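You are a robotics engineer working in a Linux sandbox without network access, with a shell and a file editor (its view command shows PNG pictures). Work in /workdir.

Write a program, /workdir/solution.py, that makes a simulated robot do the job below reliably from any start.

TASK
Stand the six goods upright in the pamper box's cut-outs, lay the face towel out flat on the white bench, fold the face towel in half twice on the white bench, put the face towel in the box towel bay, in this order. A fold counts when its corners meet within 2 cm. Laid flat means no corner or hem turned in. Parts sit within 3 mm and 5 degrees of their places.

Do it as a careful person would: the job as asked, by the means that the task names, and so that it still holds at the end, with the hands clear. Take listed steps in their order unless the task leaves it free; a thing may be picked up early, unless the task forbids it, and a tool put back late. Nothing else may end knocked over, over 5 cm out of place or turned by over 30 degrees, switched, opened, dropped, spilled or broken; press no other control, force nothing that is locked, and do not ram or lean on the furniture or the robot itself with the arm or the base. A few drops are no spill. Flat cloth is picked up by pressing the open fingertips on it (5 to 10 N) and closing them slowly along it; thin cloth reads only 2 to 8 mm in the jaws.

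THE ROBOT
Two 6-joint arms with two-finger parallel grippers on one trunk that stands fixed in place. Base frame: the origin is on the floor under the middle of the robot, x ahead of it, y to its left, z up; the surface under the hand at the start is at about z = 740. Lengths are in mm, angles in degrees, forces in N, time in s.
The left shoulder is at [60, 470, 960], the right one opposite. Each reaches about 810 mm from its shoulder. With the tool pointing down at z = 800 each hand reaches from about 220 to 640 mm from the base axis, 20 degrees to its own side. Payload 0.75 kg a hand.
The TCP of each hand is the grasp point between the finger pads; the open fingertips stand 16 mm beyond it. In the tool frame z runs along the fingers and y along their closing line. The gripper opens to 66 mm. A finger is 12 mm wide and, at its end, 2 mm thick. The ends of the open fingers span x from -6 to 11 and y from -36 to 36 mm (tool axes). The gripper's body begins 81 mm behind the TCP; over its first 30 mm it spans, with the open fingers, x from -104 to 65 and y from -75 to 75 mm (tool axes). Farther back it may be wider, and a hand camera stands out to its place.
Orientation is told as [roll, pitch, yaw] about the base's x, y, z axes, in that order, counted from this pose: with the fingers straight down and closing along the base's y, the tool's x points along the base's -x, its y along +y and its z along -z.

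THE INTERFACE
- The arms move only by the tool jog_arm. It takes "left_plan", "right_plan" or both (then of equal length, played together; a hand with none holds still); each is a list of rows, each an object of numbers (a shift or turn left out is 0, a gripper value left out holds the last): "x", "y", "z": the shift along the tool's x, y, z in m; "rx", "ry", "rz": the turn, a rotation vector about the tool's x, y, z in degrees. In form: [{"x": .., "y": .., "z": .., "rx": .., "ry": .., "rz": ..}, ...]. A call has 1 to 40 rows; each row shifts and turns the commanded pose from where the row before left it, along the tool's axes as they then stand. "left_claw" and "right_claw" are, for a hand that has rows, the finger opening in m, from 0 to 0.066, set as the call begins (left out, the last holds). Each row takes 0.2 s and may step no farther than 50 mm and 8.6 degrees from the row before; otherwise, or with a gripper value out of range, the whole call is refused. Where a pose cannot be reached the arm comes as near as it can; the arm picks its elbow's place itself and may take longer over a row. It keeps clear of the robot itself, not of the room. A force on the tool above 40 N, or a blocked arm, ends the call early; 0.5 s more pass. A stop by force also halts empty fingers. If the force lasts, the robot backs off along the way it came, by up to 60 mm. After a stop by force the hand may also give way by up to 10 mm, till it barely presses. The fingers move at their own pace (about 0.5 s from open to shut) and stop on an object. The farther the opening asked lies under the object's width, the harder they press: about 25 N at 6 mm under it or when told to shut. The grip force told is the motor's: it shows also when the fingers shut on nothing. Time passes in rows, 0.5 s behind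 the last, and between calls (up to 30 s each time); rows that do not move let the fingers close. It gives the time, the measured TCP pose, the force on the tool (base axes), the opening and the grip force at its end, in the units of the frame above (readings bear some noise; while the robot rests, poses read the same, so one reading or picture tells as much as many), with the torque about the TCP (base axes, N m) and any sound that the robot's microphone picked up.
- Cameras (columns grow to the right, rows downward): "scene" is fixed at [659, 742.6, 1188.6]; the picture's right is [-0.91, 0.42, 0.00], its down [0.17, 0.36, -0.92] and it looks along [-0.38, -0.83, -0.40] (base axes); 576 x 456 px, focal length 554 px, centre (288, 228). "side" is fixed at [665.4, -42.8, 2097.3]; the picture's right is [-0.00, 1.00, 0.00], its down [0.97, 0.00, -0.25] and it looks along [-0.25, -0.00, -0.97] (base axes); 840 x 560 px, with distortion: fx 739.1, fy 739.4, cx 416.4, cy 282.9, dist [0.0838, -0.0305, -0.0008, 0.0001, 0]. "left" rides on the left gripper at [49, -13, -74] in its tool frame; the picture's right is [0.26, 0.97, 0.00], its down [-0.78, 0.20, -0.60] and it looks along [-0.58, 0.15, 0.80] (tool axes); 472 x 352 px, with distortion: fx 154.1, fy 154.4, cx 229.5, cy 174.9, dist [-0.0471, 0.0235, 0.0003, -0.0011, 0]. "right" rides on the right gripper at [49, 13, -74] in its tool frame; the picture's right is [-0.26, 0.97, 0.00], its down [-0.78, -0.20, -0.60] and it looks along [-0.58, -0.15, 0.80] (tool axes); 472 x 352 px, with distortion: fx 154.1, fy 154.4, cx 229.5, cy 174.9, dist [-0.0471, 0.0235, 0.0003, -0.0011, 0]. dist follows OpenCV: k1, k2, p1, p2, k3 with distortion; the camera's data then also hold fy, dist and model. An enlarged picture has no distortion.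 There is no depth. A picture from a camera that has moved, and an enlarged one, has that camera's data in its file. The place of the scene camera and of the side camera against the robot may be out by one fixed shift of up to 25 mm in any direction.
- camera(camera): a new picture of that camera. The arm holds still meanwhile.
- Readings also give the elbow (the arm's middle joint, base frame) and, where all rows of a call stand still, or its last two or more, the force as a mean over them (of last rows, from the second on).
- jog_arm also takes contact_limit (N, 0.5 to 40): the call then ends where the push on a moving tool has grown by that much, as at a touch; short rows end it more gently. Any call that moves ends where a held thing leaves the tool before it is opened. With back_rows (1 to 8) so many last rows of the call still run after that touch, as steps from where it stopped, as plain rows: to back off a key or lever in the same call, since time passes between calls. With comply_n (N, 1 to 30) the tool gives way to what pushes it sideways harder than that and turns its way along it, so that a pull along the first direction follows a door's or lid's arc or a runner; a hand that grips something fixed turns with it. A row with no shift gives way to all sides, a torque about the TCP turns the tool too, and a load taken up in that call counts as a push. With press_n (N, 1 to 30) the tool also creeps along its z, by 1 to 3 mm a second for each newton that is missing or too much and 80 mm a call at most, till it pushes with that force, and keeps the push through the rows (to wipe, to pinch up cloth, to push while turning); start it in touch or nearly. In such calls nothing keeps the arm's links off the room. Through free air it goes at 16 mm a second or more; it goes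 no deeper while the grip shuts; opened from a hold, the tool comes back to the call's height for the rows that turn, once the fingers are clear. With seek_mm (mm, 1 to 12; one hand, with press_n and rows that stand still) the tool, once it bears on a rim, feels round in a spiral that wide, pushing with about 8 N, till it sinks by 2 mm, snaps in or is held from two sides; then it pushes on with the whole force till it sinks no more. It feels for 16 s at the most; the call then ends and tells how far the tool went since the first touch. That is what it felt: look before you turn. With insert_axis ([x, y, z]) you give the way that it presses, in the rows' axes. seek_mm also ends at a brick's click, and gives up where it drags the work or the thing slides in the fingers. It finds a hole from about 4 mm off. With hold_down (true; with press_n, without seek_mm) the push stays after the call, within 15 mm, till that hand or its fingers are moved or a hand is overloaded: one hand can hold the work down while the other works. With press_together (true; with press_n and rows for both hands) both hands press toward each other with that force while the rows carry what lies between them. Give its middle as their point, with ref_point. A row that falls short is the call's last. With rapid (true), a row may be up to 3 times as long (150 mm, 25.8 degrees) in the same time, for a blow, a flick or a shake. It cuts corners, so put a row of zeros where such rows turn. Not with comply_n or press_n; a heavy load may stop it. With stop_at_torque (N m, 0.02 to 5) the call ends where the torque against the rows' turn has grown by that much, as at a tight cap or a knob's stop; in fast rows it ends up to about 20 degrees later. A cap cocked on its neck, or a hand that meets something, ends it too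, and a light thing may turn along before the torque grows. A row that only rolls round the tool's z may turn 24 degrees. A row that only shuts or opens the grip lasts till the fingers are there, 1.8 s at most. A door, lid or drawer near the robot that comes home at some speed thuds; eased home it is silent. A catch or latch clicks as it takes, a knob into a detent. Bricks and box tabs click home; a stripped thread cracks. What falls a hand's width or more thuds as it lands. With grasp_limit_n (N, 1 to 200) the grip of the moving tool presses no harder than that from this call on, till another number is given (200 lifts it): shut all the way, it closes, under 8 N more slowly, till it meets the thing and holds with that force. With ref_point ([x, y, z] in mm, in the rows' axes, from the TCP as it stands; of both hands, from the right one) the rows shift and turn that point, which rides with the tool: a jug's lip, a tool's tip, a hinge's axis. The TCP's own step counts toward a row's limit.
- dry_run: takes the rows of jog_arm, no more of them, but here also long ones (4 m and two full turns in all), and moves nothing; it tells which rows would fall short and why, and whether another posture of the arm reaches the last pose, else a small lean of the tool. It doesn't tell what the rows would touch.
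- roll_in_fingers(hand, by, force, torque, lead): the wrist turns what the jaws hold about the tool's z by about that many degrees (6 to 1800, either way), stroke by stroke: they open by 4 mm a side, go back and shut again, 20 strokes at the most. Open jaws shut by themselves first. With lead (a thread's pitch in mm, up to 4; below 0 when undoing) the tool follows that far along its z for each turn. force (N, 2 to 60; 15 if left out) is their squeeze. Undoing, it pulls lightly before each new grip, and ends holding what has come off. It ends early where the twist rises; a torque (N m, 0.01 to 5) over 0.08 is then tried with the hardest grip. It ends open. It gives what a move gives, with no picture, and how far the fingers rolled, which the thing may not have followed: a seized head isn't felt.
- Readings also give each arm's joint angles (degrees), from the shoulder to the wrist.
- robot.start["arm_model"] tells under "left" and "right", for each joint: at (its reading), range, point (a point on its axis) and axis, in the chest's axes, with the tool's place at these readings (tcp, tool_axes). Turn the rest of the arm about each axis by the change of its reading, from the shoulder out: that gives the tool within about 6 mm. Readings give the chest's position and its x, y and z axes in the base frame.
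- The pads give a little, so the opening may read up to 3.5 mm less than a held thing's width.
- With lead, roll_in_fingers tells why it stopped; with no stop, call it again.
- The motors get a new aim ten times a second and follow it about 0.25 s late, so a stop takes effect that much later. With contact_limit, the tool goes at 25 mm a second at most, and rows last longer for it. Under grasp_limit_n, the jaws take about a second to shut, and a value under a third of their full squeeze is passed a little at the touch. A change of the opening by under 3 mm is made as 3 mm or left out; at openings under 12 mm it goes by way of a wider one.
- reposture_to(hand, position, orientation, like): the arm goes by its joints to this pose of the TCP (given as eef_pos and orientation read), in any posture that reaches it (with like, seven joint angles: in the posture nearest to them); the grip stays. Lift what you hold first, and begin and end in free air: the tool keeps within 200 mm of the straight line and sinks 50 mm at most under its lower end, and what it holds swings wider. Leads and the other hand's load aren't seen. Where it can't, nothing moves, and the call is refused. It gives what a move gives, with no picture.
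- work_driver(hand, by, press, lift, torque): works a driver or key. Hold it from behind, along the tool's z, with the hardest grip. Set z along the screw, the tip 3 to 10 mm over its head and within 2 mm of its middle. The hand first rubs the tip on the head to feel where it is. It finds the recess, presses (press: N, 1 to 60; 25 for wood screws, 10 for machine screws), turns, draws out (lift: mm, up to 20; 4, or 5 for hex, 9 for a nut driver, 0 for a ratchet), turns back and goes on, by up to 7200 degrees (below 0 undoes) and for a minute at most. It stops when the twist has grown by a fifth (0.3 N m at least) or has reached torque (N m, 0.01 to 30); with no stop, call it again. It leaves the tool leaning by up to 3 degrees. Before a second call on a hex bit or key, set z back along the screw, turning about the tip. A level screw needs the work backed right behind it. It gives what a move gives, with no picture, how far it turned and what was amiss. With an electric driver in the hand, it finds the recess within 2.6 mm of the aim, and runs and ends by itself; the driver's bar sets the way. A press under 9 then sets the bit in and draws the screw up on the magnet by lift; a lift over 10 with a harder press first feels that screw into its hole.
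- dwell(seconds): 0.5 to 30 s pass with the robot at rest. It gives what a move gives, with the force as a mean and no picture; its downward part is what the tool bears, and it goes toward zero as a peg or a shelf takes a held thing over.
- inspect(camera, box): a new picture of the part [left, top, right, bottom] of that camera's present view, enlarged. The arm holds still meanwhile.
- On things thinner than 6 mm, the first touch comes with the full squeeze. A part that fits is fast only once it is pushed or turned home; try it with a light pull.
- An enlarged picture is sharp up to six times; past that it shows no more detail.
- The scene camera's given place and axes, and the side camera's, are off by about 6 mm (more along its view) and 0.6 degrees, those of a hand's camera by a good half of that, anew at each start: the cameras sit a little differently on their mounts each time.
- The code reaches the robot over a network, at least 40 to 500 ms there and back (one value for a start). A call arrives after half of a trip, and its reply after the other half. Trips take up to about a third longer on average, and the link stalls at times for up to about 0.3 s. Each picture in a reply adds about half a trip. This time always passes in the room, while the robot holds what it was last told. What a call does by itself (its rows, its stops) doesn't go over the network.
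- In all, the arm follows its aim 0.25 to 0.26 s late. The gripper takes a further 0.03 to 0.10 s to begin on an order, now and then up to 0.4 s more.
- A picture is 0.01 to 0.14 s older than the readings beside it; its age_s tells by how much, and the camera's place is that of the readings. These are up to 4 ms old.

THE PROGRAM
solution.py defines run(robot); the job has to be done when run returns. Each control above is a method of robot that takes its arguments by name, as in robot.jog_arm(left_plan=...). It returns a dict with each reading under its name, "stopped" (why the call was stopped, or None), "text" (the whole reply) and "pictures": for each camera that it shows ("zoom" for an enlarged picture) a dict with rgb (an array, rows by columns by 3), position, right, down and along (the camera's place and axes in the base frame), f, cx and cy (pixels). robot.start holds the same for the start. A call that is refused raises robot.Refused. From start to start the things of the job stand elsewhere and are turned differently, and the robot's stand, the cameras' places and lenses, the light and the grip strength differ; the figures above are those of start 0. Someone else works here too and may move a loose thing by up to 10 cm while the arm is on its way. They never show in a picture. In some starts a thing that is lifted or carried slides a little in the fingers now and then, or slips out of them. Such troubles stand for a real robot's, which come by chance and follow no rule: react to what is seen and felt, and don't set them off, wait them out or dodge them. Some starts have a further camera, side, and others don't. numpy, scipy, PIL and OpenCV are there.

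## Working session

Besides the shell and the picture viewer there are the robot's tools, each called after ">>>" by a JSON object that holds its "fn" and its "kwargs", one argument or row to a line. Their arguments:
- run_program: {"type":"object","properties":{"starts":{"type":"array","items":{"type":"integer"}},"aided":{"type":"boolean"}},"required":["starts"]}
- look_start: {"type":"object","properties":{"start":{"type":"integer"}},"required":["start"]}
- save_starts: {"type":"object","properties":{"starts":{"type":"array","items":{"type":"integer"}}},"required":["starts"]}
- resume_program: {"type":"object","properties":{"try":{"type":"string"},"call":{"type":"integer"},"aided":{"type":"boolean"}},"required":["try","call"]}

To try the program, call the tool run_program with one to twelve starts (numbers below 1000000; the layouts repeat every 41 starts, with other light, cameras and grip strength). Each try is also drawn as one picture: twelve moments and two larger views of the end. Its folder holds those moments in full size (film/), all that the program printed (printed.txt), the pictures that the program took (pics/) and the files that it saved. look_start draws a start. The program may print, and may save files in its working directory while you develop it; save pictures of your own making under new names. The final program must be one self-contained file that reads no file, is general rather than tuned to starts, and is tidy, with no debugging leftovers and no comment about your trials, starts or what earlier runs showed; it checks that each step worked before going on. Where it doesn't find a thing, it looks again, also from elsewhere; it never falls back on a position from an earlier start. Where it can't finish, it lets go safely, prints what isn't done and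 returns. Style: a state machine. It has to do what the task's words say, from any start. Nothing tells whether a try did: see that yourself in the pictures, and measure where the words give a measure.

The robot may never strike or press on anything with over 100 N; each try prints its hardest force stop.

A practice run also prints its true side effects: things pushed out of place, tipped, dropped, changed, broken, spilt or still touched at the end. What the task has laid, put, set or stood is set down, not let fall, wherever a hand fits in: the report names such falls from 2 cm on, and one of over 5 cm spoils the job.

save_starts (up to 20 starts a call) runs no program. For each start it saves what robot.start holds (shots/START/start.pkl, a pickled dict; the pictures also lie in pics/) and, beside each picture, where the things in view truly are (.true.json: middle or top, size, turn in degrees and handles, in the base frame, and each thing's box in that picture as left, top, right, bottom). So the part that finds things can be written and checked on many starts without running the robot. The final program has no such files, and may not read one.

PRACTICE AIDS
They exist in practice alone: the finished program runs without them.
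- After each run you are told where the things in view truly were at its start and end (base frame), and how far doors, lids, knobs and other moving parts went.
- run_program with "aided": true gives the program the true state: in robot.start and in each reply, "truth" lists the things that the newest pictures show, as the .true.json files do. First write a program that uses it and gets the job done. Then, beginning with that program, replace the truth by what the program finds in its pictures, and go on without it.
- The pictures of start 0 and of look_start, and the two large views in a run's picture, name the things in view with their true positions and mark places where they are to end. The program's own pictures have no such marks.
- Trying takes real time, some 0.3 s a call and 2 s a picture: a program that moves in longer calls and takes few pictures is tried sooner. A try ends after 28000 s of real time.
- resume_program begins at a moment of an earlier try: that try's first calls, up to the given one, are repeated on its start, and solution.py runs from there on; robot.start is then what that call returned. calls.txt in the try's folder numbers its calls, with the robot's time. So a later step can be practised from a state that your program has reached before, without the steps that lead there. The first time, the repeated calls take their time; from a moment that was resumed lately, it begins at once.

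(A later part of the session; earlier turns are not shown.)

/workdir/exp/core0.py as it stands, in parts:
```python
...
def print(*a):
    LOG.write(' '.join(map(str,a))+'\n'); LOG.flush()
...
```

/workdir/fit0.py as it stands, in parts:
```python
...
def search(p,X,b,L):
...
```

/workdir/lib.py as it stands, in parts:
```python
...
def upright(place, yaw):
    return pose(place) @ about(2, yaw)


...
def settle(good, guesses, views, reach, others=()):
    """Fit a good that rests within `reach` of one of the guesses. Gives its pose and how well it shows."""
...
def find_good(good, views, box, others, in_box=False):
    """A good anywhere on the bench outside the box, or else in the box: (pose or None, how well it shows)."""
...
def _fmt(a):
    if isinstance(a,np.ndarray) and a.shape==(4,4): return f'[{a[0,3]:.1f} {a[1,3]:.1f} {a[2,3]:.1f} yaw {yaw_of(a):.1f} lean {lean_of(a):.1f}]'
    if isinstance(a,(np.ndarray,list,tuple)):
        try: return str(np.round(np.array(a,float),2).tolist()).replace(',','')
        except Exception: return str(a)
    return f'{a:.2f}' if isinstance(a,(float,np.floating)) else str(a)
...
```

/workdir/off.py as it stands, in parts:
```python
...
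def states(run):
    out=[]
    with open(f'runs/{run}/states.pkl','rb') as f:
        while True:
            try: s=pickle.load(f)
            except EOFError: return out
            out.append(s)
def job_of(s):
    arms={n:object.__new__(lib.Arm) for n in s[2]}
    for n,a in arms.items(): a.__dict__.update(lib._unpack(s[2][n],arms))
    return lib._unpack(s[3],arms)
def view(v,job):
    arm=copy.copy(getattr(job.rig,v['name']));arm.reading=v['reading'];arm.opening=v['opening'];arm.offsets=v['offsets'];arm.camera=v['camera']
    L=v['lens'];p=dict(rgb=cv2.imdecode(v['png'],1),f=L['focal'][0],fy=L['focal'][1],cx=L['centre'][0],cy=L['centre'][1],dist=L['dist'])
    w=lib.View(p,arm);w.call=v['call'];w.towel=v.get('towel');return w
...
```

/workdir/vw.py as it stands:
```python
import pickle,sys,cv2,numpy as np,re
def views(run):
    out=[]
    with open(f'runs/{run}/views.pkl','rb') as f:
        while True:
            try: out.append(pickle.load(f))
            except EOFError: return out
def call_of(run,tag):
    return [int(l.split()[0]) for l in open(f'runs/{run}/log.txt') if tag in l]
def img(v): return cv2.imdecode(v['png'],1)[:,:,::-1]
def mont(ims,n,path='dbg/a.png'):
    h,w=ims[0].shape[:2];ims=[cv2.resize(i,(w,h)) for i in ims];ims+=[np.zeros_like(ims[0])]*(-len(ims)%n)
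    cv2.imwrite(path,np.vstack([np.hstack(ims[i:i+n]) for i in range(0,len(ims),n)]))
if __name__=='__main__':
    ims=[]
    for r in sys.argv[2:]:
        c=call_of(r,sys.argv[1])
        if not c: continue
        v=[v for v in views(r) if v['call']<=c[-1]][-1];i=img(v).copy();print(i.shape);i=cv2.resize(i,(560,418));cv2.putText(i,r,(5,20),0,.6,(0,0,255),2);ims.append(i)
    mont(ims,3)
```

```bash
cd /workdir && cat src/40_find.py src/45_cloth.py && cat sum.py lay.py lat.py spr.py ed.py v.sh sh2.sh
```

```text
# ------------------------------------------------------------------ finding the box and the goods


class Chart:
    """A grid over part of the bench, with x down its rows and y along its columns."""

    def __init__(self, low, high, cell):
        self.low, self.cell = np.array(low, float), cell
        axes = [np.arange(a, b, cell) for a, b in zip(low, high)]
        self.spots = np.stack(np.meshgrid(*axes, indexing="ij"), -1)

    def paint(self, view, image, z, others=()):
        """The image as it would lie at height z, and the cells that the view shows."""
        points = level(self.spots.reshape(-1, 2), z)
        shown = view.unhidden(points, others) & (unit(points - view.eye[:3, 3])[:, 2] < -0.4)
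        return sample(image, view.project(points).reshape(self.spots.shape)), shown.reshape(self.spots.shape[:2])


def fit_camera(arm, views):
    """Find how the hand camera sits on its mount, from the fingers in its pictures."""
    mount = difference(arm.camera_as_told, arm.camera)
    for window in (14, 8, 4, 2, 2):
        matches = []
        for view in views:
            points, pixels, normals, light = view.edges(fingers(view.opening), view.hand, None)
            matches.append((view, points, normals, *view.nearest_edges(pixels, normals, light, window)))

        def misses(mount):
            arm.camera = arm.camera_as_told @ nudge(mount)
            for view in views:
                view.locate()
            found = [((v.project(apply(v.hand, p)) - at) * n).sum(1) * trust for v, p, n, at, trust in matches]
            return np.concatenate([np.concatenate(found) / len(views), mount / [3, 3, 6, 0.3, 0.3, 0.3]])

        mount = least_squares(misses, mount, loss="cauchy", f_scale=window / 6).x
        misses(mount)
    return np.median([fit(fingers(v.opening), v.hand, [v], [1e-3] * 6, (2,), None)[1] for v in views])


def box_guesses(views, count=4):
    """Likely poses of the box, from where the bench is green and where it is cream."""
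    chart = Chart((100, -750), (950, 750), 6)
    green, cream, seen = np.zeros((3, *chart.spots.shape[:2]), np.float32)
    for view in views:
        colours, shown = chart.paint(view, view.colours, BENCH + 25)
        bright, red, blue = cv2.split(colours)
        green += shown * (red < -0.04) * (blue < 0.05) * ((bright < -0.6) | (red < -0.3))
        cream += shown * (bright > -0.6) * (blue < -0.07) * (abs(red) < 0.2)
        seen += shown
    green, cream = green / np.maximum(seen, 1), cream / np.maximum(seen, 1)
    plain = (seen > 0) - green
    spots = level(Chart((-210, -210), (211, 211), 6).spots.reshape(-1, 2), 0)
    scores = []
    for yaw in range(0, 360, 6):
        x, y, _ = apply(about(2, -yaw), spots).T.reshape(3, 71, 71)
        box = (abs(x) < 100) & (abs(y) < 165)
        bay, insert = box & (y < 33), (abs(x) < 90) & (abs(y - 97) < 56)
        around = (abs(x) < 125) & (abs(y) < 190) & ~box
        parts = (green, 1.0 * bay - insert - around + 2.0 * (box & ~bay & ~insert)), (plain, -1.0 * bay), (cream, insert)
        scores.append(sum(cv2.filter2D(a, -1, np.float32(k), borderType=cv2.BORDER_CONSTANT) for a, k in parts))
    scores, guesses = np.array(scores), []
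    for _ in range(count):
        k, i, j = np.unravel_index(scores.argmax(), scores.shape)
        if scores[k, i, j] > 150:
            guesses.append(upright([*chart.spots[i, j], BENCH], 6 * k))
        scores[np.arange(k - 3, k + 4) % 60, max(i - 8, 0):i + 9, max(j - 8, 0):j + 9] = 0
    return guesses


def sight_box(view, guess, doubt, others=()):
    """The box's pose as one view has it when the arm's readings may be `doubt` degrees off, or None."""
    best = (None, 0.0, 0)
    tilts = [(0, 0)] + [(a, b) for a in (-doubt, doubt) for b in (-doubt, doubt)] * (doubt > 1.5)
    for pitch, yaw in tilts:
        start = view.eye @ nudge([0, 0, 0, pitch, yaw, 0]) @ inverse(view.eye) @ guess
        found = fit(BOX, start, [view], np.array([8, 8, 6, 1.5, 1.5, 2]) * doubt, (16, 12, 8, 5, 3, 2, 2), others)
        best = max(best, found, key=lambda result: result[1] * result[2])
        if best[1] > 0.8:
            break
    return best[0] if best[1] > 0.62 and best[2] > 110 else None


def fit_joints(sightings, box):
    """Find the joints' offsets and the box's pose from (view, box in the camera's frame) pairs."""
    arms = list({view.arm.name: view.arm for view, _ in sightings}.values())
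    insert = pose([0, 80, INSERT_TOP])
    spread = np.array([0.5, 0.5, 0.8, 0.2, 0.2, 0.12])

    def misses(x):
        for arm, offsets in zip(arms, x[3:].reshape(-1, 6)):
            arm.offsets = offsets.copy()
        for view, _ in sightings:
            view.locate()
        true = upright([x[0], x[1], BENCH], x[2]) @ insert
        found = [difference(true, view.eye @ seen @ insert) / spread for view, seen in sightings]
        return np.concatenate([*found, x[3:] / 2.5])

    x = np.concatenate([box[:2, 3], [yaw_of(box)], *[arm.offsets for arm in arms]])
    x = least_squares(misses, x, loss="soft_l1").x
    return upright([x[0], x[1], BENCH], x[2]), misses(x)[:6 * len(sightings)].reshape(-1, 6)


def best_of(shape, poses, views, others=()):
    """Of poses that differ only by a shift, the one whose edges show best, and its merit."""
    merit, count = np.zeros(len(poses)), 8
    for view in views:
        points, pixels, normals, light = view.edges(shape, poses[0], others)
        if len(points):
            pick = slice(None, None, len(points) // 80 + 1)
            moved = view.project(apply(poses[0], points[pick]) + (poses[:, None, :3, 3] - poses[0, :3, 3]))
            across = view.contrast(moved, normals[pick], light[pick], 1.5)
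            along = view.contrast(moved, normals[pick, ::-1] * [1, -1], 0, 1.5)
            clear = np.maximum(across - along, 0)
            merit += (clear / (clear + 0.08) * view.inside(moved)).sum(1)
            count += moved.shape[1]
    return poses[merit.argmax()], merit.max() / count


def settle(good, guesses, views, reach, others=()):
    """Fit a good that rests within `reach` of one of the guesses. Gives its pose and how well it shows."""
    steps = np.linspace(-reach, reach, 13)
    shifts = sorted(([x, y, 0] for x in steps for y in steps), key=np.linalg.norm)
    tried = [best_of(good, np.array([shifted(T, s) for s in shifts]), views, others) for T in guesses]
    best = (0.0, guesses[0])
    for T, _ in sorted(tried, key=lambda entry: -entry[1])[:3]:
        flat = upright(T[:3, 3], 0)
        moved, spread = Moved(good, inverse(flat) @ T), [5, 5, 0, 0, 0, 6 * bool(good.period or lies(T))]
        found, share, count = fit(moved, flat, views, spread, (5, 3, 2, 2), others)
        if not good.tint:
            share += np.mean([lid_print(good, found @ moved.offset, view) for view in views] or 0)
        best = max(best, (share * (count > 25), found @ moved.offset), key=first)
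    return best[::-1]


def lid_print(good, T, view):
    """A bonus for print that shows on the lid of a good at pose T and not round it."""
    lid, round_it = [view.project(apply(T, level(np.vstack([ring(d) for d in span]), good.height)))
                     for span in (range(6, 40, 3), range(56, 70, 3))]
    mask = good_mask(good, view)
    return float(np.clip(sample(mask, lid).mean() - sample(mask, round_it).mean(), 0, 0.15))


def in_fingers(good, held, view):
    """A held good's pose in the tool's frame; it may have slid down from `held`."""
    middle = pose(UP * good.grip)
    shape, spread = Moved(good, inverse(middle)), (2, 2, 2, 2, 2, 2 * bool(good.period))
    starts = [shifted(view.hand @ held @ middle, -UP * drop) for drop in range(0, 17, 4)]
    fits = [fit(shape, start, [view], spread, (8, 5, 3, 2, 2)) for start in starts]
    T = fits[np.argmax([share - 0.015 * k for k, (_, share, _) in enumerate(fits)])][0]
    return inverse(view.hand) @ fit(shape, T, [view], spread, (3, 2, 2))[0] @ inverse(middle)


def good_mask(good, view):
    """Where the picture has the good's colour or, on the tin, the print of its lid."""
    bright, red, blue = cv2.split(view.colours)
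    if good.tint:
        return np.float32((red > good.tint[0]) & (red < good.tint[1]) & (blue > good.tint[2]) & (blue < good.tint[3]))
    size = 2 * int(view.lens.focal[0] / 55) + 1
    paper = cv2.morphologyEx(bright, cv2.MORPH_CLOSE, np.ones((size, size)))
    return np.float32((paper - bright > 0.15) & (paper > -0.45) & (abs(red) < 0.09) & (abs(blue) < 0.09))


def lying_poses(good, middle):
    """The ways in which a good may lie on its side with its middle over a point."""
    sides = (90, 0) if good.period == 180 else (90,)
    for side in sides:
        centre = middle + UP * good.width(side - 90) / 2
        for yaw in range(0, 360, 12):
            yield upright(centre, yaw) @ about(1, 90) @ about(2, -side) @ pose([0, 0, -good.height / 2])


def floor_at(box, place):
    """The point under a place on the bench, the bay's floor or the insert."""
    x, y, _ = apply(inverse(box), at_height(place, BENCH))
    return at_height(place, BENCH + (abs(x) < 96 and abs(y) < 161) * (INSERT_TOP if y > 31 else BAY_FLOOR))


def find_good(good, views, box, others, in_box=False):
    """A good anywhere on the bench outside the box, or else in the box: (pose or None, how well it shows)."""
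    chart = Chart((140, -760), (950, 760), 4)
    height = good.tint[4] if good.tint else good.height
    votes, seen = np.zeros((2, *chart.spots.shape[:2]), np.float32)
    for view in views:
        mask, shown = chart.paint(view, good_mask(good, view), BENCH + height, others[1:])
        votes += mask * shown
        seen += shown
    local = apply(inverse(box), level(chart.spots.reshape(-1, 2), 0)).reshape(*seen.shape, 3)
    votes *= ((abs(local[..., 0]) < 104) & (abs(local[..., 1]) < 169)) == in_box
    votes /= np.maximum(seen, 1)
    around = cv2.blur(votes, (21, 21)) * 441 - cv2.blur(votes, (13, 13)) * 169
    votes = cv2.GaussianBlur(votes, (0, 0), min(good.radius, 20) / 8) - (0 if good.tint else around / 60)
    best = (None, 0.45 if good.tint else 0.33)
    for _ in range(3):
        peak = np.unravel_index(votes.argmax(), votes.shape)
        if votes[peak] < 0.06 or best[1] > 0.6:
            break
        middle = floor_at(box, chart.spots[peak])
        votes[np.linalg.norm(chart.spots - middle[:2], axis=-1) < 35] = 0
        showing = [view for view in views if view.unhidden(middle[None] + UP * height, margin=4)[0]]
        showing = sorted(showing, key=lambda view: np.linalg.norm(view.eye[:3, 3] - middle) / view.lens.focal[0])[:3]
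        found = settle(good, [upright(middle, yaw) for yaw in range(0, good.period or 1, 10)], showing, 18, others)
        if good.tint and found[1] < 0.7:
            lying, share = settle(good, list(lying_poses(good, middle)), showing, 18, others)
            found = max(found, (lying, share - 0.08), key=lambda result: result[1])
        best = max(best, found, key=lambda result: result[1])
        if not good.tint and best[0] is not None:
            break
    return best
# ------------------------------------------------------------------ finding the towel

SIDE = 297.0


class Tip:
    """A sharp point of the towel's outline, with the heading that leads from it into the cloth."""

    def __init__(self, place, inward, merit):
        self.place, self.inward, self.merit = at_height(place, BENCH), inward, merit

    def moved(self, T):
        return Tip(apply(T, self.place), self.inward + yaw_of(T), self.merit)


class Outline:
    """The towel's outline at height z round a place, as far as all the views agree on it.

    Its points run anticlockwise, 1 mm apart; `sure` tells which of them are edges of the cloth
    rather than of the views. What is darker than `darkest` does not count as cloth.
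    """

    def __init__(self, views, place, reach, z=BENCH + 3, darkest=-9.0):
        chart = Chart(place[:2] - reach, place[:2] + reach, max(0.5, reach / 200))
        seen, bare = np.zeros((2, *chart.spots.shape[:2]), bool)
        for view in views:
            teal, shown = chart.paint(view, np.minimum(view.teal, (view.colours[..., 0] - darkest) / 4), z)
            seen |= shown
            bare |= shown & (teal < 0)
        loops = cv2.findContours((seen & ~bare).astype(np.uint8), cv2.RETR_EXTERNAL, cv2.CHAIN_APPROX_NONE)[0]
        loop = max(loops, key=cv2.contourArea, default=np.zeros((1, 1, 2), np.int32))
        self.area = cv2.contourArea(loop) * chart.cell ** 2
        if self.area < 400:
            raise Trouble("the towel is not to be seen")
        cells = loop[:, 0, ::-1]
        sure = cv2.dilate(bare.astype(np.uint8), np.ones((3, 3)))[cells[:, 0], cells[:, 1]]
        points = gaussian_filter1d(chart.low + chart.cell * cells, 1.5, axis=0, mode="wrap")
        along = np.concatenate([[0], np.linalg.norm(np.diff(points, axis=0), axis=1).cumsum()])
        steps = np.arange(0, along[-1], 1.0)
        self.points = np.transpose([np.interp(steps, along, values) for values in (*points.T, np.full(len(along), BENCH))])
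        self.sure = np.interp(steps, along, sure) > 0.5
        moments = cv2.moments(self.points[:, :2].astype(np.float32))
        self.middle = np.array([moments["m10"], moments["m01"], BENCH * moments["m00"]]) / moments["m00"]

    def tips(self):
        """The places where two straight edges meet sharply at about a right angle."""
        def at(step):
            return np.roll(self.points, -step, 0)

        ahead, behind = unit(at(16) - at(4)), unit(at(-16) - at(-4))
        sine = np.cross(ahead, behind)[:, 2]
        angle = np.degrees(np.arctan2(sine, (ahead * behind).sum(1)))
        meet = at(4) + ahead * (np.cross(at(-4) - at(4), behind)[:, 2] / np.maximum(sine, 0.1))[:, None]
        blunt = np.linalg.norm(meet - self.points, axis=1)
        bent = abs(np.cross(ahead, at(10) - at(4))[:, 2]) + abs(np.cross(behind, at(-10) - at(-4))[:, 2])
        merit = np.exp(-((angle - 90) / 35) ** 2 - (blunt / 4) ** 2 - (bent / 2) ** 2)
        merit *= minimum_filter1d(self.sure, 25, mode="wrap")
        peaks = np.flatnonzero((merit > 0.1) & (merit == maximum_filter1d(merit, 25, mode="wrap")))
        return [Tip(meet[k], heading(ahead[k] + behind[k]), merit[k]) for k in peaks]

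    def bulges(self):
        """The places that stand out farthest from the middle, as tips of little merit."""
        far = np.linalg.norm(self.points - self.middle, axis=1)
        inward = np.roll(self.points, 30, 0) + np.roll(self.points, -30, 0) - 2 * self.points
        return [Tip(self.points[k], heading(inward[k]), 0.07) for k in np.flatnonzero(far == maximum_filter1d(far, 81, mode="wrap"))]

    def line(self, a, b, band):
        """The straight edge that runs within a band from a to b, as a point and a direction."""
        point, way, length = (a + b) / 2, unit(b - a), np.linalg.norm(b - a)
        points = self.points[self.sure & (abs((self.points - point) @ way) < length / 2)]
        for width in (band, max(band / 2, 2), max(band / 4, 2)):
            points = points[abs(np.cross(way, points - point)[:, 2]) < width]
            if len(points) < 0.3 * length:
                raise Trouble("an edge of the towel is not straight")
            x, y, *point = cv2.fitLine(points[:, :2].astype(np.float32), cv2.DIST_HUBER, 1, 0.01, 0.01)[:, 0]
            point, way = at_height(point, BENCH), np.array([x, y, 0.0]) * np.sign(x * way[0] + y * way[1])
        return point, way

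    def corners(self):
        """Where its four sides meet, anticlockwise from the near right one."""
        box = level(cv2.boxPoints(cv2.minAreaRect(self.points[:, :2].astype(np.float32))), BENCH)
        box = sorted(box, key=lambda corner: wrap(heading(corner - box.mean(0))))
        sides = [self.line(0.92 * a + 0.08 * b, 0.08 * a + 0.92 * b, 30) for a, b in zip(box, np.roll(box, -1, 0))]
        return np.array([crossing(sides[k - 1], sides[k]) for k in range(4)])


def crossing(one, other):
    (p, u), (q, v) = one, other
    return p + u * np.cross(q - p, v)[2] / np.cross(u, v)[2]


def creases(views, corners, z, margin):
    """The length of the edges that show on the towel's top at height z, farther than the margin from its sides."""
    chart = Chart(corners[:, :2].min(0), corners[:, :2].max(0), 1.0)
    inward = -side_normals(corners[:, :2])[:, :2]
    inside = (chart.spots @ inward.T - (corners[:, :2] * inward).sum(1)).min(-1) > margin
    lengths = []
    for view in views:
        bright, shown = chart.paint(view, view.colours[..., 0], z)
        slope = np.hypot(*np.gradient(cv2.GaussianBlur(bright, (0, 0), 1.0)))
        step = slope - cv2.GaussianBlur(slope, (0, 0), 5)
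        lengths.append(((step > 0.018) & inside & (cv2.erode(np.uint8(shown), np.ones((13, 13))) > 0)).sum() / 3)
    return np.median(lengths)


def find_tips(views, place):
    """The tips that lie on the bench: those that different views put at the same place."""
    found = [tip for view in views for tip in Outline([view], place, 260).tips()]
    tips = []
    for tip in sorted(found, key=lambda tip: -tip.merit):
        same = [other for other in found if np.linalg.norm(other.place - tip.place) < 7]
        if all(np.linalg.norm(other.place - tip.place) > 12 for other in tips):
            inward = heading(sum(other.merit * toward(other.inward) for other in same))
            tips.append(Tip(tip.place, inward, sum(other.merit for other in same) / len(views)))
    return tips
import sys,re,glob
# sum.py first last : compact story of each run
a,b=int(sys.argv[1]),int(sys.argv[2])
AB=dict(inspect_towel='i',choose_tips='t',spread='S',bring_flat='b',fold_once='F1',fold='F',bring_half='h',fold_again='F2',bring_quarter='q',stow='ST',return_box='R',park_box='P',survey='sv',recover='',choose='',pick='',insert='+',set_down='sd',shift_box='sb',calibrate='c',check_goods='cg',inspect_bay='ib',unfold='U',finish='fin')
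for d in sorted(glob.glob('runs/[0-9]*')):
    n=int(d[5:8])
    if not a<=n<=b: continue
    try: L=open(d+'/log.txt').read().splitlines()
    except Exception: print(d,'no log');continue
    out=[]
    for l in L:
        w=l.split()
        if w[2]=='==':
            t=AB.get(w[3],w[3])
            if t in('P','F','F1','F2','ST'): t+='@'+w[0]
            if t: out.append(t)
        elif w[2]=='TROUBLE': out.append('!!'+w[0]+'<'+' '.join(w[3:])[:46]+'>')
        elif w[2]=='laid': out.append('('+(re.search(r'open (\S+)',l) or [0,'?'])[1]+')')
        elif w[2]=='fold1': out.append(l[l.find('ERR')+15:] if 'ERR' in l else '')
        elif w[2] in('fold2','stowed'): out.append('{'+(re.search(r'SPREAD (\S+)',l) or [0,'BAD'])[1]+'}')
    print(d[5:],L[-1].split()[1]+'s',' '.join(out).replace('+ +','++').replace('+ +','++'))
import sys,glob,re,numpy as np,ast
# per-layer offsets in towel axes (u = fold-2 ahead, v = outward along fold-1 normal), rel. to mean
def corners(l):
    m=re.search(r'T (\[\[.*\]\])',l);return np.array(ast.literal_eval(m[1].replace(' ',',')),float)
def parse(l):
    m=re.findall(r'(\d):\[(\S+) (\S+)\]',l);return {int(k):np.array([float(a),float(b)]) for k,a,b in m},[int(k) for k,_,_ in m]
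R=np.array([[-1,1],[-1,-1]])/2**.5
for d in sorted(sum([glob.glob(f'runs/{a}*') for a in sys.argv[1:]],[])):
    L=open(d+'/log.txt').read().splitlines();b=None
    for l in L:
        if 'before stow' in l and 'SPREAD' in l:
            b,order=parse(l);sp=re.search(r'SPREAD (\S+)',l)[1];pin=''
        if b and ' pinched ' in l: pin=re.search(r'\[\[(\S+)',l)[1]
        if b and ' route ' in l: rt=' '.join(l.split()[3:6:2])
        if b and 'verdict' in l:
            f=lambda c:' '.join('%3.0f,%3.0f'%tuple(c[k]-np.mean([c[j] for j in order[1:]],0)) for k in order)
            bb={k:np.array([-(v[0]+v[1]),-(v[0]-v[1])])/2**.5 for k,v in b.items()}
            if 'SPREAD' in l:
                a,_=parse(l);aa={k:np.array([v[0]+v[1],v[0]-v[1]])/2**.5 for k,v in a.items()}
                print(d[5:].replace('_start','s').ljust(6),f(bb),f'({sp}) ->',f(aa),'(%s)'%re.search(r'SPREAD (\S+)',l)[1],'open',pin,rt,l[l.rfind('z'):].replace(' ',''))
            else: print(d[5:],f(bb),'-> BAD',pin,l.split()[3])
            b=None
import sys,glob,re,numpy as np,ast
from scipy.spatial.transform import Rotation
# tips in the hand's frame (lateral toward +u side, along outward, up) at each call of the stow
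def corners(l):
    m=re.search(r'T (\[\[.*\]\])',l);return np.array(ast.literal_eval(m[1].replace(' ',',')),float)
import off,lib
for d in sorted(sum([glob.glob(f'runs/{a}*') for a in sys.argv[1:]],[])):
    L=open(d+'/log.txt').read().splitlines()
    idx=[i for i,l in enumerate(L) if '== stow' in l]
    if not idx: continue
    S=[s for s in off.states(d[5:]) if s[1]=='stow'][-1];job=off.job_of(S);arm=job.rig.right
    rep={int(m[1]):m[2] for m in re.finditer(r'(?s)--(\d+) (.*?)(?=\n--\d|\Z)',open(d+'/replies.txt').read())}
    def hand(call):
        while 'right_eef_pos' not in rep[call]: call-=1
        g=lambda k:ast.literal_eval(re.search(k+r': (\[.*\])',rep[call])[1])
        return arm.truly(lib.pose(g('right_eef_pos'),Rotation.from_euler('xyz',g('right_orientation'),degrees=True).as_matrix())@lib.about(1,180))
    order=None;print(d[5:],'box',round(lib.yaw_of(job.box)))
    side=[int(l.split()[3]) for l in L[idx[-1]:] if ' route ' in l][0]
    for l in L[idx[-1]:]:
        w=l.split()
        if 'before stow' in l: order=[int(k) for k in re.findall(r'(\d):\[',l)]
        if w[2] in('down',) or (w[2]=='jaws' and len(w)>3): print('   ',' '.join(w[2:])[:70])
        if w[2] in('pinched','route','released','stowed') and '| T' in l:
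            if w[2]!='stowed': H=hand(int(w[0]));tip=lib.apply(H,lib.FINGERTIPS);lat=lib.unit(lib.at_height(H[:3,0],0))*(-1 if side<0 else 1)*-1;out=np.cross(lat,lib.UP)
            c=corners(l)[order]-tip
            print('  ',w[2].ljust(9),' | '.join('%3.0f %3.0f %3.0f'%(p@lat,p@out,p[2]) for p in c),' tilt',round(float(np.degrees(H[2,0])),1),'z',round(tip[2]-740),side)
        if w[2]=='stowed': break
import sys,glob,re,numpy as np,ast
def corners(l):
    m=re.search(r'T (\[\[.*\]\])',l);return np.array(ast.literal_eval(m[1].replace(' ',',')),float)
rows=[]
for d in sorted(sum([glob.glob(f'runs/{a}*') for a in sys.argv[1:]],[])):
    L=open(d+'/log.txt').read().splitlines();on=False;n=0
    for l in L:
        w=l.split()
        if w[2]=='tips' and '| T' in l: C=corners(l);tips=[list(map(float,t.split())) for t in re.findall(r'\[([^\[\]]*)\]',l[:l.index('|')])];op=re.search(r'open (\S+)',l)[1]
        if w[2]=='pair': P=np.array([list(map(float,t.split())) for t in re.findall(r'\[([^\[\]]*)\]',l)])
        if w[2]=='==' and w[3]=='spread': on=True;n+=1;pin='';half='';call=w[0]
        if on and w[2]=='pinched': pin=re.findall(r'\[(-?[\d.]+) ',l[:l.index('|')])
        if on and w[2]=='hang': half=w[3]
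        if on and w[2] in('laid','TROUBLE'):
            on=False;D=np.linalg.norm(P[:,None,:2]-C[:,:2],axis=2);k=D.argmin(1)
            mer=[min(tips,key=lambda t:np.hypot(t[0]-p[0],t[1]-p[1]))[3] for p in P]
            res=re.search(r'open (\S+)',l)[1] if w[2]=='laid' else 'X '+' '.join(w[3:])[:30]
            kind='nocorner' if D.min(1).max()>15 else 'diag' if (k[0]-k[1])%2==0 else 'adj'
            rows.append((kind,res,f"{d[5:].replace('_start','s')}@{call}#{n} from {op} k{k} d{D.min(1).round()} m{mer} sep {np.linalg.norm(P[0]-P[1]):.0f} jaw {' '.join(pin)} half {half}"))
for r in sorted(rows):
    if not(r[0]=='adj' and r[1][0]!='X' and float(r[1])>=.95): print(*r)
print('good adj',[r[2].split(' half ')[1] for r in rows if r[0]=='adj' and r[1][0]!='X' and float(r[1])>=.95])
import re
def sub(path,a,b,n=1):
    s=open(path).read()
    assert s.count(a)>=1,(path,a[:60])
    if n==1: assert s.count(a)==1,(path,a[:60],s.count(a))
    open(path,'w').write(s.replace(a,b))
def between(path,a,b,new):
    s=open(path).read();i=s.index(a);j=s.index(b,i+1);open(path,'w').write(s[:i]+new+s[j:])
#!/bin/sh
# v.sh RUN CALL 'python'
cd /workdir; printf "RUN,CALL='%s',%s\nB=dict(BASE,edge='v',open=40,bl=35);REAL=False\n%s\n" "$1" "$2" "$3" > exp/p.py; ./build.sh exp/st.py exp/p.py
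#!/bin/sh
cd /workdir; for r in $(ls runs | grep -E '^[0-9]' | tail -${1:-1}); do echo $r; grep -E "LAY|route|hung|pinched|STOPPED|TROUBLE${2:+|$2}" runs/$r/log.txt | sed 's/| T .*//' | cut -d' ' -f3- | cut -c1-160; grep -A12 Traceback runs/$r/printed.txt | tail -4; done
```

```bash
cd /workdir && cat off.py && grep -E "found|again|TROUBLE" runs/069_start31/log.txt | head -30 | cut -c1-150; grep -E "held|dipped|upright|bottom|TROUBLE|plan" runs/069_start18/log.txt | head -40 | cut -c1-140
```

```text
import lib,pickle,cv2,copy,numpy as np
from vw import views as _views, mont
exec(open('exp/hook.py').read(),lib.__dict__)
lib._CLK[0]=-1
def states(run):
    out=[]
    with open(f'runs/{run}/states.pkl','rb') as f:
        while True:
            try: s=pickle.load(f)
            except EOFError: return out
            out.append(s)
def job_of(s):
    arms={n:object.__new__(lib.Arm) for n in s[2]}
    for n,a in arms.items(): a.__dict__.update(lib._unpack(s[2][n],arms))
    return lib._unpack(s[3],arms)
def view(v,job):
    arm=copy.copy(getattr(job.rig,v['name']));arm.reading=v['reading'];arm.opening=v['opening'];arm.offsets=v['offsets'];arm.camera=v['camera']
    L=v['lens'];p=dict(rgb=cv2.imdecode(v['png'],1),f=L['focal'][0],fy=L['focal'][1],cx=L['centre'][0],cy=L['centre'][1],dist=L['dist'])
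    w=lib.View(p,arm);w.call=v['call'];w.towel=v.get('towel');return w
def overlay(v,items,others=(),scale=1):
    im=cv2.resize(v.rgb[:,:,::-1],None,fx=scale,fy=scale,interpolation=cv2.INTER_CUBIC)
    for sh,T in items:
        for p in v.edges(sh,T,others)[1]: cv2.circle(im,(int(p[0]*scale),int(p[1]*scale)),1,(0,0,255),-1)
    return im
 45    71 found salts tube [408.4 -259.1 740.0 yaw 0.0 lean 0.0] 0.60
 45    71 found bath oil bottle [307.9 -379.7 740.0 yaw 7.8 lean 0.0] 0.62
 45    71 found lip balm [303.2 -263.6 740.0 yaw 0.0 lean 0.0] 0.54
 49    83 again lip balm None 0.45
 49    83 found guest soap [514.7 -400.8 740.0 yaw 73.2 lean 0.0] 0.54
 53    95 again guest soap [516.1 -396.3 740.0 yaw 74.8 lean 0.0] 0.74
 53    95 found beeswax candle [531.2 -311.9 740.0 yaw 50.5 lean 0.0] 0.51
 57   108 again beeswax candle [531.5 -311.3 740.0 yaw -7.2 lean 0.0] 0.52
 57   108 found butter tin [298.4 -188.1 740.0 yaw 0.0 lean 0.0] 0.51
 63   132 again butter tin [295.6 -188.2 740.0 yaw 0.0 lean 0.0] 0.45
 71   144 found lip balm [303.2 -263.6 740.0 yaw 0.0 lean 0.0] 0.54
 75   157 again lip balm None 0.45
 83   171 found lip balm None 0.45
 89   184 found lip balm None 0.45
 89   184 TROUBLE not all goods are to be seen
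103   205 found salts tube [408.7 -259.3 740.0 yaw 0.0 lean 0.0] 0.58
103   205 found bath oil bottle [307.3 -379.7 740.0 yaw 9.8 lean 0.0] 0.62
103   205 found lip balm [303.2 -263.8 740.0 yaw 0.0 lean 0.0] 0.54
107   217 again lip balm None 0.45
107   217 found guest soap [514.9 -400.8 740.0 yaw 73.3 lean 0.0] 0.55
107   217 found beeswax candle [531.3 -312.2 740.0 yaw 50.8 lean 0.0] 0.52
111   234 again beeswax candle [532.1 -311.1 740.0 yaw 50.6 lean 0.0] 0.48
111   234 found butter tin [298.9 -188.6 740.0 yaw 0.0 lean 0.0] 0.55
119   248 found lip balm [303.2 -263.8 740.0 yaw 0.0 lean 0.0] 0.54
123   261 again lip balm None 0.45
131   275 found lip balm None 0.45
137   288 found lip balm None 0.45
137   288 TROUBLE not all goods are to be seen
151   309 found salts tube [408.4 -259.3 740.0 yaw 0.0 lean 0.0] 0.56
151   309 found bath oil bottle [307.3 -379.7 740.0 yaw 9.5 lean 0.0] 0.67
 58    97 plan bath oil bottle True 16.35 40 32.00
 66   112 held bath oil bottle [-0.54 0.62 -1.17 1.17 1.07 0.35]
 70   116 dipped [-0.39 -0.89 -4.12 0.22 -0.36 -0.37]
 72   119 upright 0 bath oil bottle [-0.56 -1.8 -9.23 0.38 -0.13 -0.21]
 73   120 bottom bath oil bottle [0.03 -0.74 -18.46 0.47 0.07 -0.13]
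 85   137 plan butter tin True 20.51 24 50.00
 93   153 held butter tin [-0.38 0.13 -2.09 1.17 1.77 -0.0]
 97   157 dipped [-0.87 -1.7 -6.44 0.03 0.24 -0.42]
 99   159 upright 0 butter tin [-1.12 -0.39 -10.15 0.24 0.65 -0.18]
100   161 bottom butter tin [1.54 -0.52 -11.96 -0.49 -0.24 0.51]
103   166 held butter tin [-0.97 -0.11 -0.07 -0.4 1.47 0.0]
107   169 dipped [-1.29 -1.8 -5.16 0.07 0.28 -0.26]
109   172 upright 1 butter tin [-0.53 0.19 -9.09 0.02 0.42 -0.2]
110   173 bottom butter tin [3.57 -0.16 -9.69 -0.52 -0.96 0.47]
113   178 held butter tin [-1.65 -0.19 -0.44 0.32 2.34 -0.0]
117   182 dipped [-0.6 1.54 -5.1 -0.04 0.14 0.06]
119   185 upright 2 butter tin [0.57 0.08 -7.3 -0.37 -0.44 -0.04]
120   186 bottom butter tin [2.84 -0.34 -7.59 -0.54 -0.82 0.66]
123   190 held butter tin [-1.47 0.13 0.2 0.09 2.83 -0.0]
127   194 dipped [-1.55 -0.3 -5.86 -0.12 0.36 -0.3]
129   197 upright 3 butter tin [0.99 0.17 -3.83 -0.44 -0.4 0.43]
130   198 bottom butter tin [6.08 0.11 -3.8 -0.52 -1.19 0.98]
133   203 held butter tin [-0.58 -0.46 -4.25 -2.02 -0.92 -0.0]
137   207 dipped [-2.76 1.24 -8.76 -0.11 0.68 0.14]
139   210 upright 4 butter tin [0.44 -0.43 -8.55 -0.24 -0.03 0.34]
140   211 bottom butter tin [3.45 -0.98 -9.33 -0.34 -0.73 0.6]
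143   216 held butter tin [-0.96 -0.06 0.36 -0.01 0.42 0.0]
147   219 dipped [-0.37 1.62 -5.85 -0.07 0.29 0.1]
149   222 upright 5 butter tin [0.19 -0.36 -8.24 -0.26 0.16 -0.18]
150   224 bottom butter tin [3.9 -0.95 -8.83 -0.28 -0.92 0.35]
151   226 TROUBLE the butter tin does not go into its cut-out
154   234 held butter tin [-0.49 -0.54 0.16 -0.79 0.01 -0.0]
158   240 plan butter tin True 19.00 24 50.00
166   254 held butter tin [-1.07 0.49 -2.14 1.85 1.98 -0.0]
170   258 dipped [-0.88 -0.68 -5.7 0.24 0.25 -0.02]
172   261 upright 0 butter tin [-1.24 -1.96 -9.6 0.1 0.26 -0.06]
173   262 bottom butter tin [-0.07 -1.25 -12.19 -0.08 -0.03 0.36]
176   267 held butter tin [-0.05 -0.05 -0.12 -0.19 0.0 -0.0]
180   270 dipped [-0.55 -1.51 -5.8 0.06 0.32 -0.22]
182   274 upright 1 butter tin [-2.1 -0.45 -10.35 0.1 0.56 -0.16]
```

```bash
cd /workdir && cat src/30_view.py | sed -n 1,130p
```

```text
# ------------------------------------------------------------------ pictures


def sample(image, pixels):
    """The image at pixel positions, counted from its corner."""
    flat = (np.reshape(pixels, (-1, 2)) - 0.5).astype(np.float32)
    rows = -(-len(flat) // 1000)
    table = np.resize(flat, (rows, 1000, 2))
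    values = cv2.remap(image, table, None, cv2.INTER_LINEAR, borderMode=cv2.BORDER_REPLICATE)
    return values.reshape(rows * 1000, -1)[:len(flat)].reshape(np.shape(pixels)[:-1] + image.shape[2:])


class View:
    """One picture of a hand camera."""

    def __init__(self, picture, arm):
        self.arm, self.reading, self.opening = arm, arm.reading, arm.opening
        self.rgb = np.asarray(picture["rgb"])
        self.lens = Lens(picture)
        self.smooth = cv2.GaussianBlur(self.rgb.astype(np.float32), (0, 0), 0.6)
        white = cv2.GaussianBlur(cv2.dilate(self.smooth.max(2), np.ones((25, 25))), (0, 0), 10) + 20
        red, green, blue = cv2.split(self.smooth / white[..., None])
        self.tones = cv2.merge([(red + green + blue) / 3, 1.5 * (red - green), 1.5 * (blue - green)])
        self.locate()

    def locate(self):
        self.hand = self.arm.truly(self.reading)
        self.eye = self.hand @ self.arm.camera

    def project(self, points):
        return self.lens.project((np.asarray(points, float) - self.eye[:3, 3]) @ self.eye[:3, :3])

    def ground(self, pixels, z):
        rays = self.lens.rays(pixels) @ self.eye[:3, :3].T
        return self.eye[:3, 3] + rays * (z - self.eye[2, 3]) / np.minimum(rays[:, 2:], -0.02)

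    def inside(self, pixels, border=2):
        return ((pixels > border) & (pixels < self.lens.size - border)).all(-1)

    def unhidden(self, points, others=(), margin=1.5):
        """Which points are in the picture and behind neither the fingers nor the other (shape, pose)s."""
        free = self.inside(self.project(points))
        for shape, T in [(fingers(self.opening), self.hand), *others]:
            back = inverse(T)
            free[free] = ~hidden(apply(back, points[free]), apply(back, self.eye[:3, 3]), shape.solids, margin)
        return free

    @cached_property
    def colours(self):
        """Logarithmic brightness, redness and blueness of each pixel against the bench's white."""
        grid = np.stack(np.meshgrid(*[np.linspace(3, n - 3, 40) for n in self.lens.size]), -1).reshape(-1, 2)
        spots = self.ground(grid, BENCH)
        on_bench = (abs(spots[:, 0] - 560) < 280) & (abs(spots[:, 1]) < 600)
        logs = np.log(self.smooth + 8)
        red, green, blue = cv2.split(logs)
        colours = cv2.merge([logs.max(2), red - green, blue - green])
        found = sample(colours, grid[on_bench] if on_bench.sum() > 50 else grid)
        found = found[(found[:, 0] > np.percentile(found[:, 0], 90) - 0.5) & (abs(found[:, 1] - 0.03) < 0.25)]
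        return colours - (np.median(found, 0) if len(found) else np.float32([5.2, 0, 0]))

    @cached_property
    def teal(self):
        """Positive where a pixel has the towel's colour."""
        _, red, blue = cv2.split(self.colours)
        strong = cv2.blur(((red < -0.27) & (abs(blue) < 0.13)).astype(np.float32), (31, 31)) > 0.02
        return np.where(strong, np.minimum(-0.14 - red, 0.13 - abs(blue - 0.02)), -0.1).astype(np.float32)

    def edges(self, shape, T, others=()):
        """The shape's edge points that should show: own points, pixels, normals in the picture, light."""
        points, along, light = shape.seen_from(apply(inverse(T), self.eye[:3, 3]))
        world = apply(T, points)
        pixels = self.project(world)
        keep = self.inside(pixels) if others is None else self.unhidden(world, others)
        normals = unit(self.project(apply(T, points + 0.1 * along)) - pixels)[:, ::-1] * [1, -1]
        light = np.sign(((self.project(apply(T, points + 0.1 * light)) - pixels) * normals).sum(1).round(9))
        return points[keep], pixels[keep], normals[keep], light[keep]

    def contrast(self, pixels, normals, light, gap=1.0):
        """How clearly the picture changes across these pixels."""
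        step = sample(self.tones, pixels + gap * normals) - sample(self.tones, pixels - gap * normals)
        return np.where(light == 0, np.linalg.norm(step, axis=-1), np.maximum(step[..., 0] * light, 0))

    def nearest_edges(self, pixels, normals, light, window):
        """For each pixel the clearest near edge along its normal, and how much to trust it."""
        steps = np.arange(-window - 0.5, window + 0.6, 0.5)
        lines = pixels[:, None] + steps[:, None] * normals[:, None]
        strength = self.contrast(lines, normals[:, None], light[:, None]) * self.inside(lines, 1)
        before, here, after = strength[:, :-2], strength[:, 1:-1], strength[:, 2:]
        merit = (here >= before) * (here > after) * here / (here + 0.1) * np.exp(-(steps[1:-1] / window) ** 2)
        best = np.arange(len(pixels)), merit.argmax(1)
        before, here, after = before[best], here[best], after[best]
        fine = (0.25 * (after - before) / np.maximum(2 * here - before - after, 1e-6)).clip(-0.25, 0.25)
        trust = np.clip((here - 0.02) / 0.04, 0, 1) * (merit[best] > 0)
        return pixels + (steps[1:-1][best[1]] + fine)[:, None] * normals, trust


def fit(shape, start, views, spread, windows=(8, 5, 3, 2), others=()):
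    """Move a shape until its edges lie on those in the views.

    `spread` tells how far it may stray from `start` in each of its six freedoms. Gives the pose,
    the share of its edge points that were met, and their number.
    """
    spread = np.array(spread, float)
    free = np.flatnonzero(spread)
    change = np.zeros(6)
    for window in windows:
        matches = []
        for view in views:
            points, pixels, normals, light = view.edges(shape, start @ nudge(change), others)
            if len(points):
                matches.append((view, points, normals, *view.nearest_edges(pixels, normals, light, window)))
        if not matches:
            return start, 0.0, 0
        trust = np.concatenate([match[4] for match in matches])

        def misses(change):
            T = start @ nudge(change)
            return np.concatenate([((v.project(apply(T, p)) - found) * n).sum(1) for v, p, n, found, _ in matches])

        miss = misses(change)
        slopes = np.transpose([(misses(change + 0.01 * np.eye(6)[k]) - miss) / 0.01 for k in free])
        move = np.zeros(len(free))
        for scale in np.array([0.6, 0.4, 0.3, 0.2, 0.2, 0.2]) * window:
            weight = trust / (1 + ((miss + slopes @ move) / scale) ** 2) / (0.5 * window) ** 2
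            firm = (slopes.T * weight) @ slopes + np.diag(spread[free] ** -2)
            move = -np.linalg.solve(firm, slopes.T @ (weight * miss) + change[free] / spread[free] ** 2)
        change[free] += move
    met = trust * (abs(misses(change)) < 0.8)
    return start @ nudge(change), float(met.mean()), int(met.sum())
```

```bash
cd /workdir && cat runs/0[5-6]*/log.txt | grep " bottom " | python3 -c "
import sys,re,collections,numpy as np
D=collections.defaultdict(list)
for l in sys.stdin:
    m=re.search(r'bottom (.*) \[(.*)\]',l);D[m[1]].append(float(m[2].split()[2]))
for k,v in D.items(): v=np.sort(v);print(k,len(v),np.percentile(v,[0,25,50,75]).round(1),v[v>-14.5].round(1))
"; grep -n "^GOODS" -A12 src/20_shapes.py; grep -n "def tilted_entry" -A22 src/60_plan.py; grep -n "class Grasp" -A48 src/60_plan.py
```

```text
butter tin 53 [-20.  -17.4 -16.9 -11.9] [-13.5 -12.9 -12.6 -12.2 -12.  -12.  -11.9 -10.8  -9.8  -9.7  -9.5  -9.4
  -9.3  -9.1  -8.8  -8.7  -8.2  -7.6  -7.6  -3.8]
beeswax candle 35 [-18.2 -17.8 -17.5 -17.3] [-12.6]
guest soap 38 [-18.6 -17.9 -17.7 -17. ] [-14.4 -13.8 -13.4 -12.7 -11.7  -9.4  -7. ]
lip balm 34 [-19.  -18.3 -18.2 -17.8] []
bath oil bottle 33 [-19.1 -18.4 -18.1 -17.6] []
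salts tube 33 [-18.6 -18.  -17.5 -16.8] [-14.3]
149:GOODS = [
150-    Good("butter tin", [(ring(50), 0, 42)], 2.3, 0, (-61, 127.1), 35, None, marks=[(42, 42)]),
151-    Good("beeswax candle", [(ring(50.8, 6), 0, 48)], 1.5, 60, (61, 127.1), 38, (0.08, 0.4, -3, -0.65, 42)),
152-    Good("guest soap", [(oblong(58, 24), 0, 48)], 1.1, 180, (-2, 65.1), 37, (0.06, 0.28, 0.14, 0.5, 36)),
153-    Good("lip balm", [(ring(19), 0, 48), (ring(19), 48, 66)], 1.0, 0, (-66, 65.1), 50, (0.34, 2, -0.12, 0.4, 24)),
154-    Good("bath oil bottle", [(oblong(32, 32), 0, 62), (ring(21), 62, 82)], 1.3, 90, (1, 127.1), 52,
155-         (-1, -0.05, 0.15, 1, 50)),
156-    Good("salts tube", [(ring(28), 0, 76), (ring(23), 76, 88)], 1.0, 0, (65, 65.1), 62, (0.14, 0.36, -0.42, -0.07, 60)),
157-]
158-
159-
160-def box_shape():
161-    """The box, with its frame under its middle and the insert toward +y."""
135:def tilted_entry(arm, good, mouth, held, obstacles):
136-    """How to dip the good's foot into its cut-out with one side first: its pose, and the way to the wall."""
137-    if good.period in (90, 180):
138-        size = np.ptp(good.outline, axis=0)
139-        ways = [(np.sign(corner), np.sign(corner) * 4 / size) for corner in good.outline]
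140-    else:
141-        closing = heading(inverse(held)[:2, 1])
142-        ways = [(toward(closing + a)[:2], toward(closing + a)[:2] * max(0.16, 2.6 / good.radius))
143-                for a in ((30, -30, 150, -150) if good.period else (0, 180))]
144-    options = []
145-    for way, slope in ways:
146-        low = pose([*max(good.outline, key=lambda corner: corner @ slope), 0])
147-        entry = mouth @ low @ pose(axes=turn(np.degrees([-slope[1], slope[0], 0]))) @ inverse(low)
148-        hand = entry @ inverse(held)
149-        room = clearance(apply(hand, hand_points(round(arm.opening))), obstacles)
150-        options.append((min(room, 8) + min(arm.ease(hand), 8), entry, mouth[:3, :2] @ way))
151-    return max(options, key=first)[1:]
66:class Grasp:
67-    """A way to hold a good: the tool's pose in the good's frame."""
68-
69-    def __init__(self, good, facing, tilt):
70-        self.good, self.tilt = good, tilt
71-        self.width = good.width(facing)
72-        self.opening = min(66.0, round(self.width + 2 * GAP))
73-        self.pose = tool(UP * good.grip, facing, tilt) @ pose(-PAD)
74-
75-    def cost(self, arm, T, obstacles):
76-        """How awkward it is to hold the good like this at pose T; infinite if it can't be done."""
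77-        hand = T @ self.pose
78-        ease = min(arm.ease(hand), arm.ease(shifted(hand, UP * 40)) + 4)
79-        if ease < 0 or hand[2, 2] > -0.5:
80-            return np.inf
81-        room = clearance(apply(hand, hand_points(self.opening)), obstacles + FURNITURE)
82-        if room < 1:
83-            return np.inf
84-        aside = abs(wrap(heading(hand[:3, 2] - hand[:3, 0]) - arm.bearing(hand[:3, 3])))
85-        return 40 / (ease + 2) + 30 / min(room, 12) + aside / 45 + abs(self.tilt - 5) / 15 + (self.width > 55) * 3
86-
87-    def easiest(self, arm, poses, obstacles):
88-        """Of these poses of the good and those that look alike, the least awkward: (cost, pose)."""
89-        alike = [same for T in poses for same in self.good.alike(T)]
90-        return min(((self.cost(arm, T, obstacles), T) for T in alike), key=first)
91-
92-
93-def footprint(box):
94-    return apply(box, level(oblong(200, 330), 0))
95-
96-
97-def wall_grasp(arm, start, end, obstacles):
98-    """The easiest hold on a long wall for sliding the box from start to end: (cost, tool in the box's frame)."""
99-    best = (np.inf, None)
100-    for x, facing, tilt in product((-98, 98), (90, -90), (0, 10, 20, 30, 40)):
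101-        hold = tool([x, 12, 32], facing, tilt) @ pose(-PAD)
102-        hands = [T @ hold for T in (start, end)]
103-        ease = arm.ease_along(hands)
104-        room = min(clearance(apply(hand, hand_points(WALL_OPENING)), obstacles + FURNITURE) for hand in hands)
105-        if ease > 0 and room > 3:
106-            pushing = (end[:3, 3] - start[:3, 3]) @ start[:3, 0] * x < 0
107-            best = min(best, (40 / (ease + 2) + 30 / min(room, 12) + tilt / 10 + 2 * pushing, hold), key=first)
108-    return best
109-
110-
111-def slide_is_free(start, end, goods):
112-    """Whether the box, and a finger beside it, keep off these {good: pose} on the way."""
113-    for good, T in goods.items():
114-        middle = apply(T, UP * good.height / 2)
```

```bash
cd /workdir && cat > /tmp/a.py <<'E'
import off,lib,numpy as np
from vw import views
S=[s for s in off.states('069_start31') if s[1]=='survey'][0];job=off.job_of(S)
V=[off.view(v,job) for v in views('069_start31') if 36<=v['call']<=49]
print([(v.call,round(v.lens.focal[0])) for v in V])
g=[g for g in lib.GOODS if 'lip' in g.name][0];T=lib.upright([303.2,-263.6,740],0)
for v in V[-6:]:
    f=lib.settle(g,[T],[v],18,[]);print(v.call,lib._fmt(f[0]),f[1])
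f=lib.settle(g,[T],V[-2:],18,[]);print(lib._fmt(f[0]),f[1])
print(lib.find_good(g,V[-2:],job.box,[(lib.BOX,job.box)]))
print(lib.find_good(g,V[-6:],job.box,[(lib.BOX,job.box)]))
E
PYTHONPATH=. python3 /tmp/a.py
```

```text
Traceback (most recent call last):
  File "/tmp/a.py", line 1, in <module>
    import off,lib,numpy as np
  File "/workdir/off.py", line 1, in <module>
    import lib,pickle,cv2,copy,numpy as np
  File "/workdir/lib.py", line 5, in <module>
    import cv2
ModuleNotFoundError: No module named 'cv2'
```

```bash
cd /workdir && python3 - < /tmp/a.py; grep -B8 -A3 -E "bottom guest soap \[[^ ]* [^ ]* -(7|9|11|12)\." runs/0[5-6]*/log.txt | grep -E "plan|bottom|upright" | cut -c1-130 | head -20
```

```text
[(37, 154), (39, 154), (41, 154), (43, 154), (45, 154), (47, 410), (49, 430)]
39 [303.2 -263.6 740.0 yaw 0.0 lean 0.0] 0.0
41 [303.2 -263.6 740.0 yaw 0.0 lean 0.0] 0.0
43 [304.9 -261.5 740.0 yaw 0.0 lean 0.0] 0.9158374093692092
45 [301.4 -262.9 740.0 yaw 0.0 lean 0.0] 0.8214285714285714
47 [304.1 -261.8 740.0 yaw 0.0 lean 0.0] 0.8780615155596331
49 [302.6 -255.1 740.0 yaw 0.0 lean 0.0] 0.43131934760519897
[304.1 -261.8 740.0 yaw 0.0 lean 0.0] 0.4926328770816326
(array([[   1.        ,    0.        ,    0.        ,  301.67373869],
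       [   0.        ,    1.        ,    0.        , -258.65706132],
       [   0.        ,    0.        ,    1.        ,  740.        ],
       [   0.        ,    0.        ,    0.        ,    1.        ]]), 0.4704909952033958)
(None, 0.45)
runs/050_start11/log.txt-105   165 upright 0 guest soap [-1.2 1.44 -7.15 0.23 -0.29 0.09]
runs/050_start11/log.txt:106   166 bottom guest soap [-0.65 1.38 -12.74 -0.17 -0.29 -0.07]
runs/051_start13/log.txt-104   154 upright 0 guest soap [-2.47 0.58 -6.84 -0.12 -0.13 -0.16]
runs/051_start13/log.txt:105   155 bottom guest soap [-1.39 0.27 -7.04 -0.1 -0.32 -0.16]
runs/051_start13/log.txt-113   164 upright 1 guest soap [-2.72 1.79 -8.89 0.08 0.14 -0.06]
runs/051_start13/log.txt:114   165 bottom guest soap [-1.12 0.93 -9.38 -0.1 -0.27 0.02]
runs/051_start13/log.txt-122   174 upright 2 guest soap [-3.53 1.74 -9.44 0.16 0.25 0.17]
runs/051_start13/log.txt:123   176 bottom guest soap [-2.44 1.24 -11.73 -0.01 -0.26 0.15]
```

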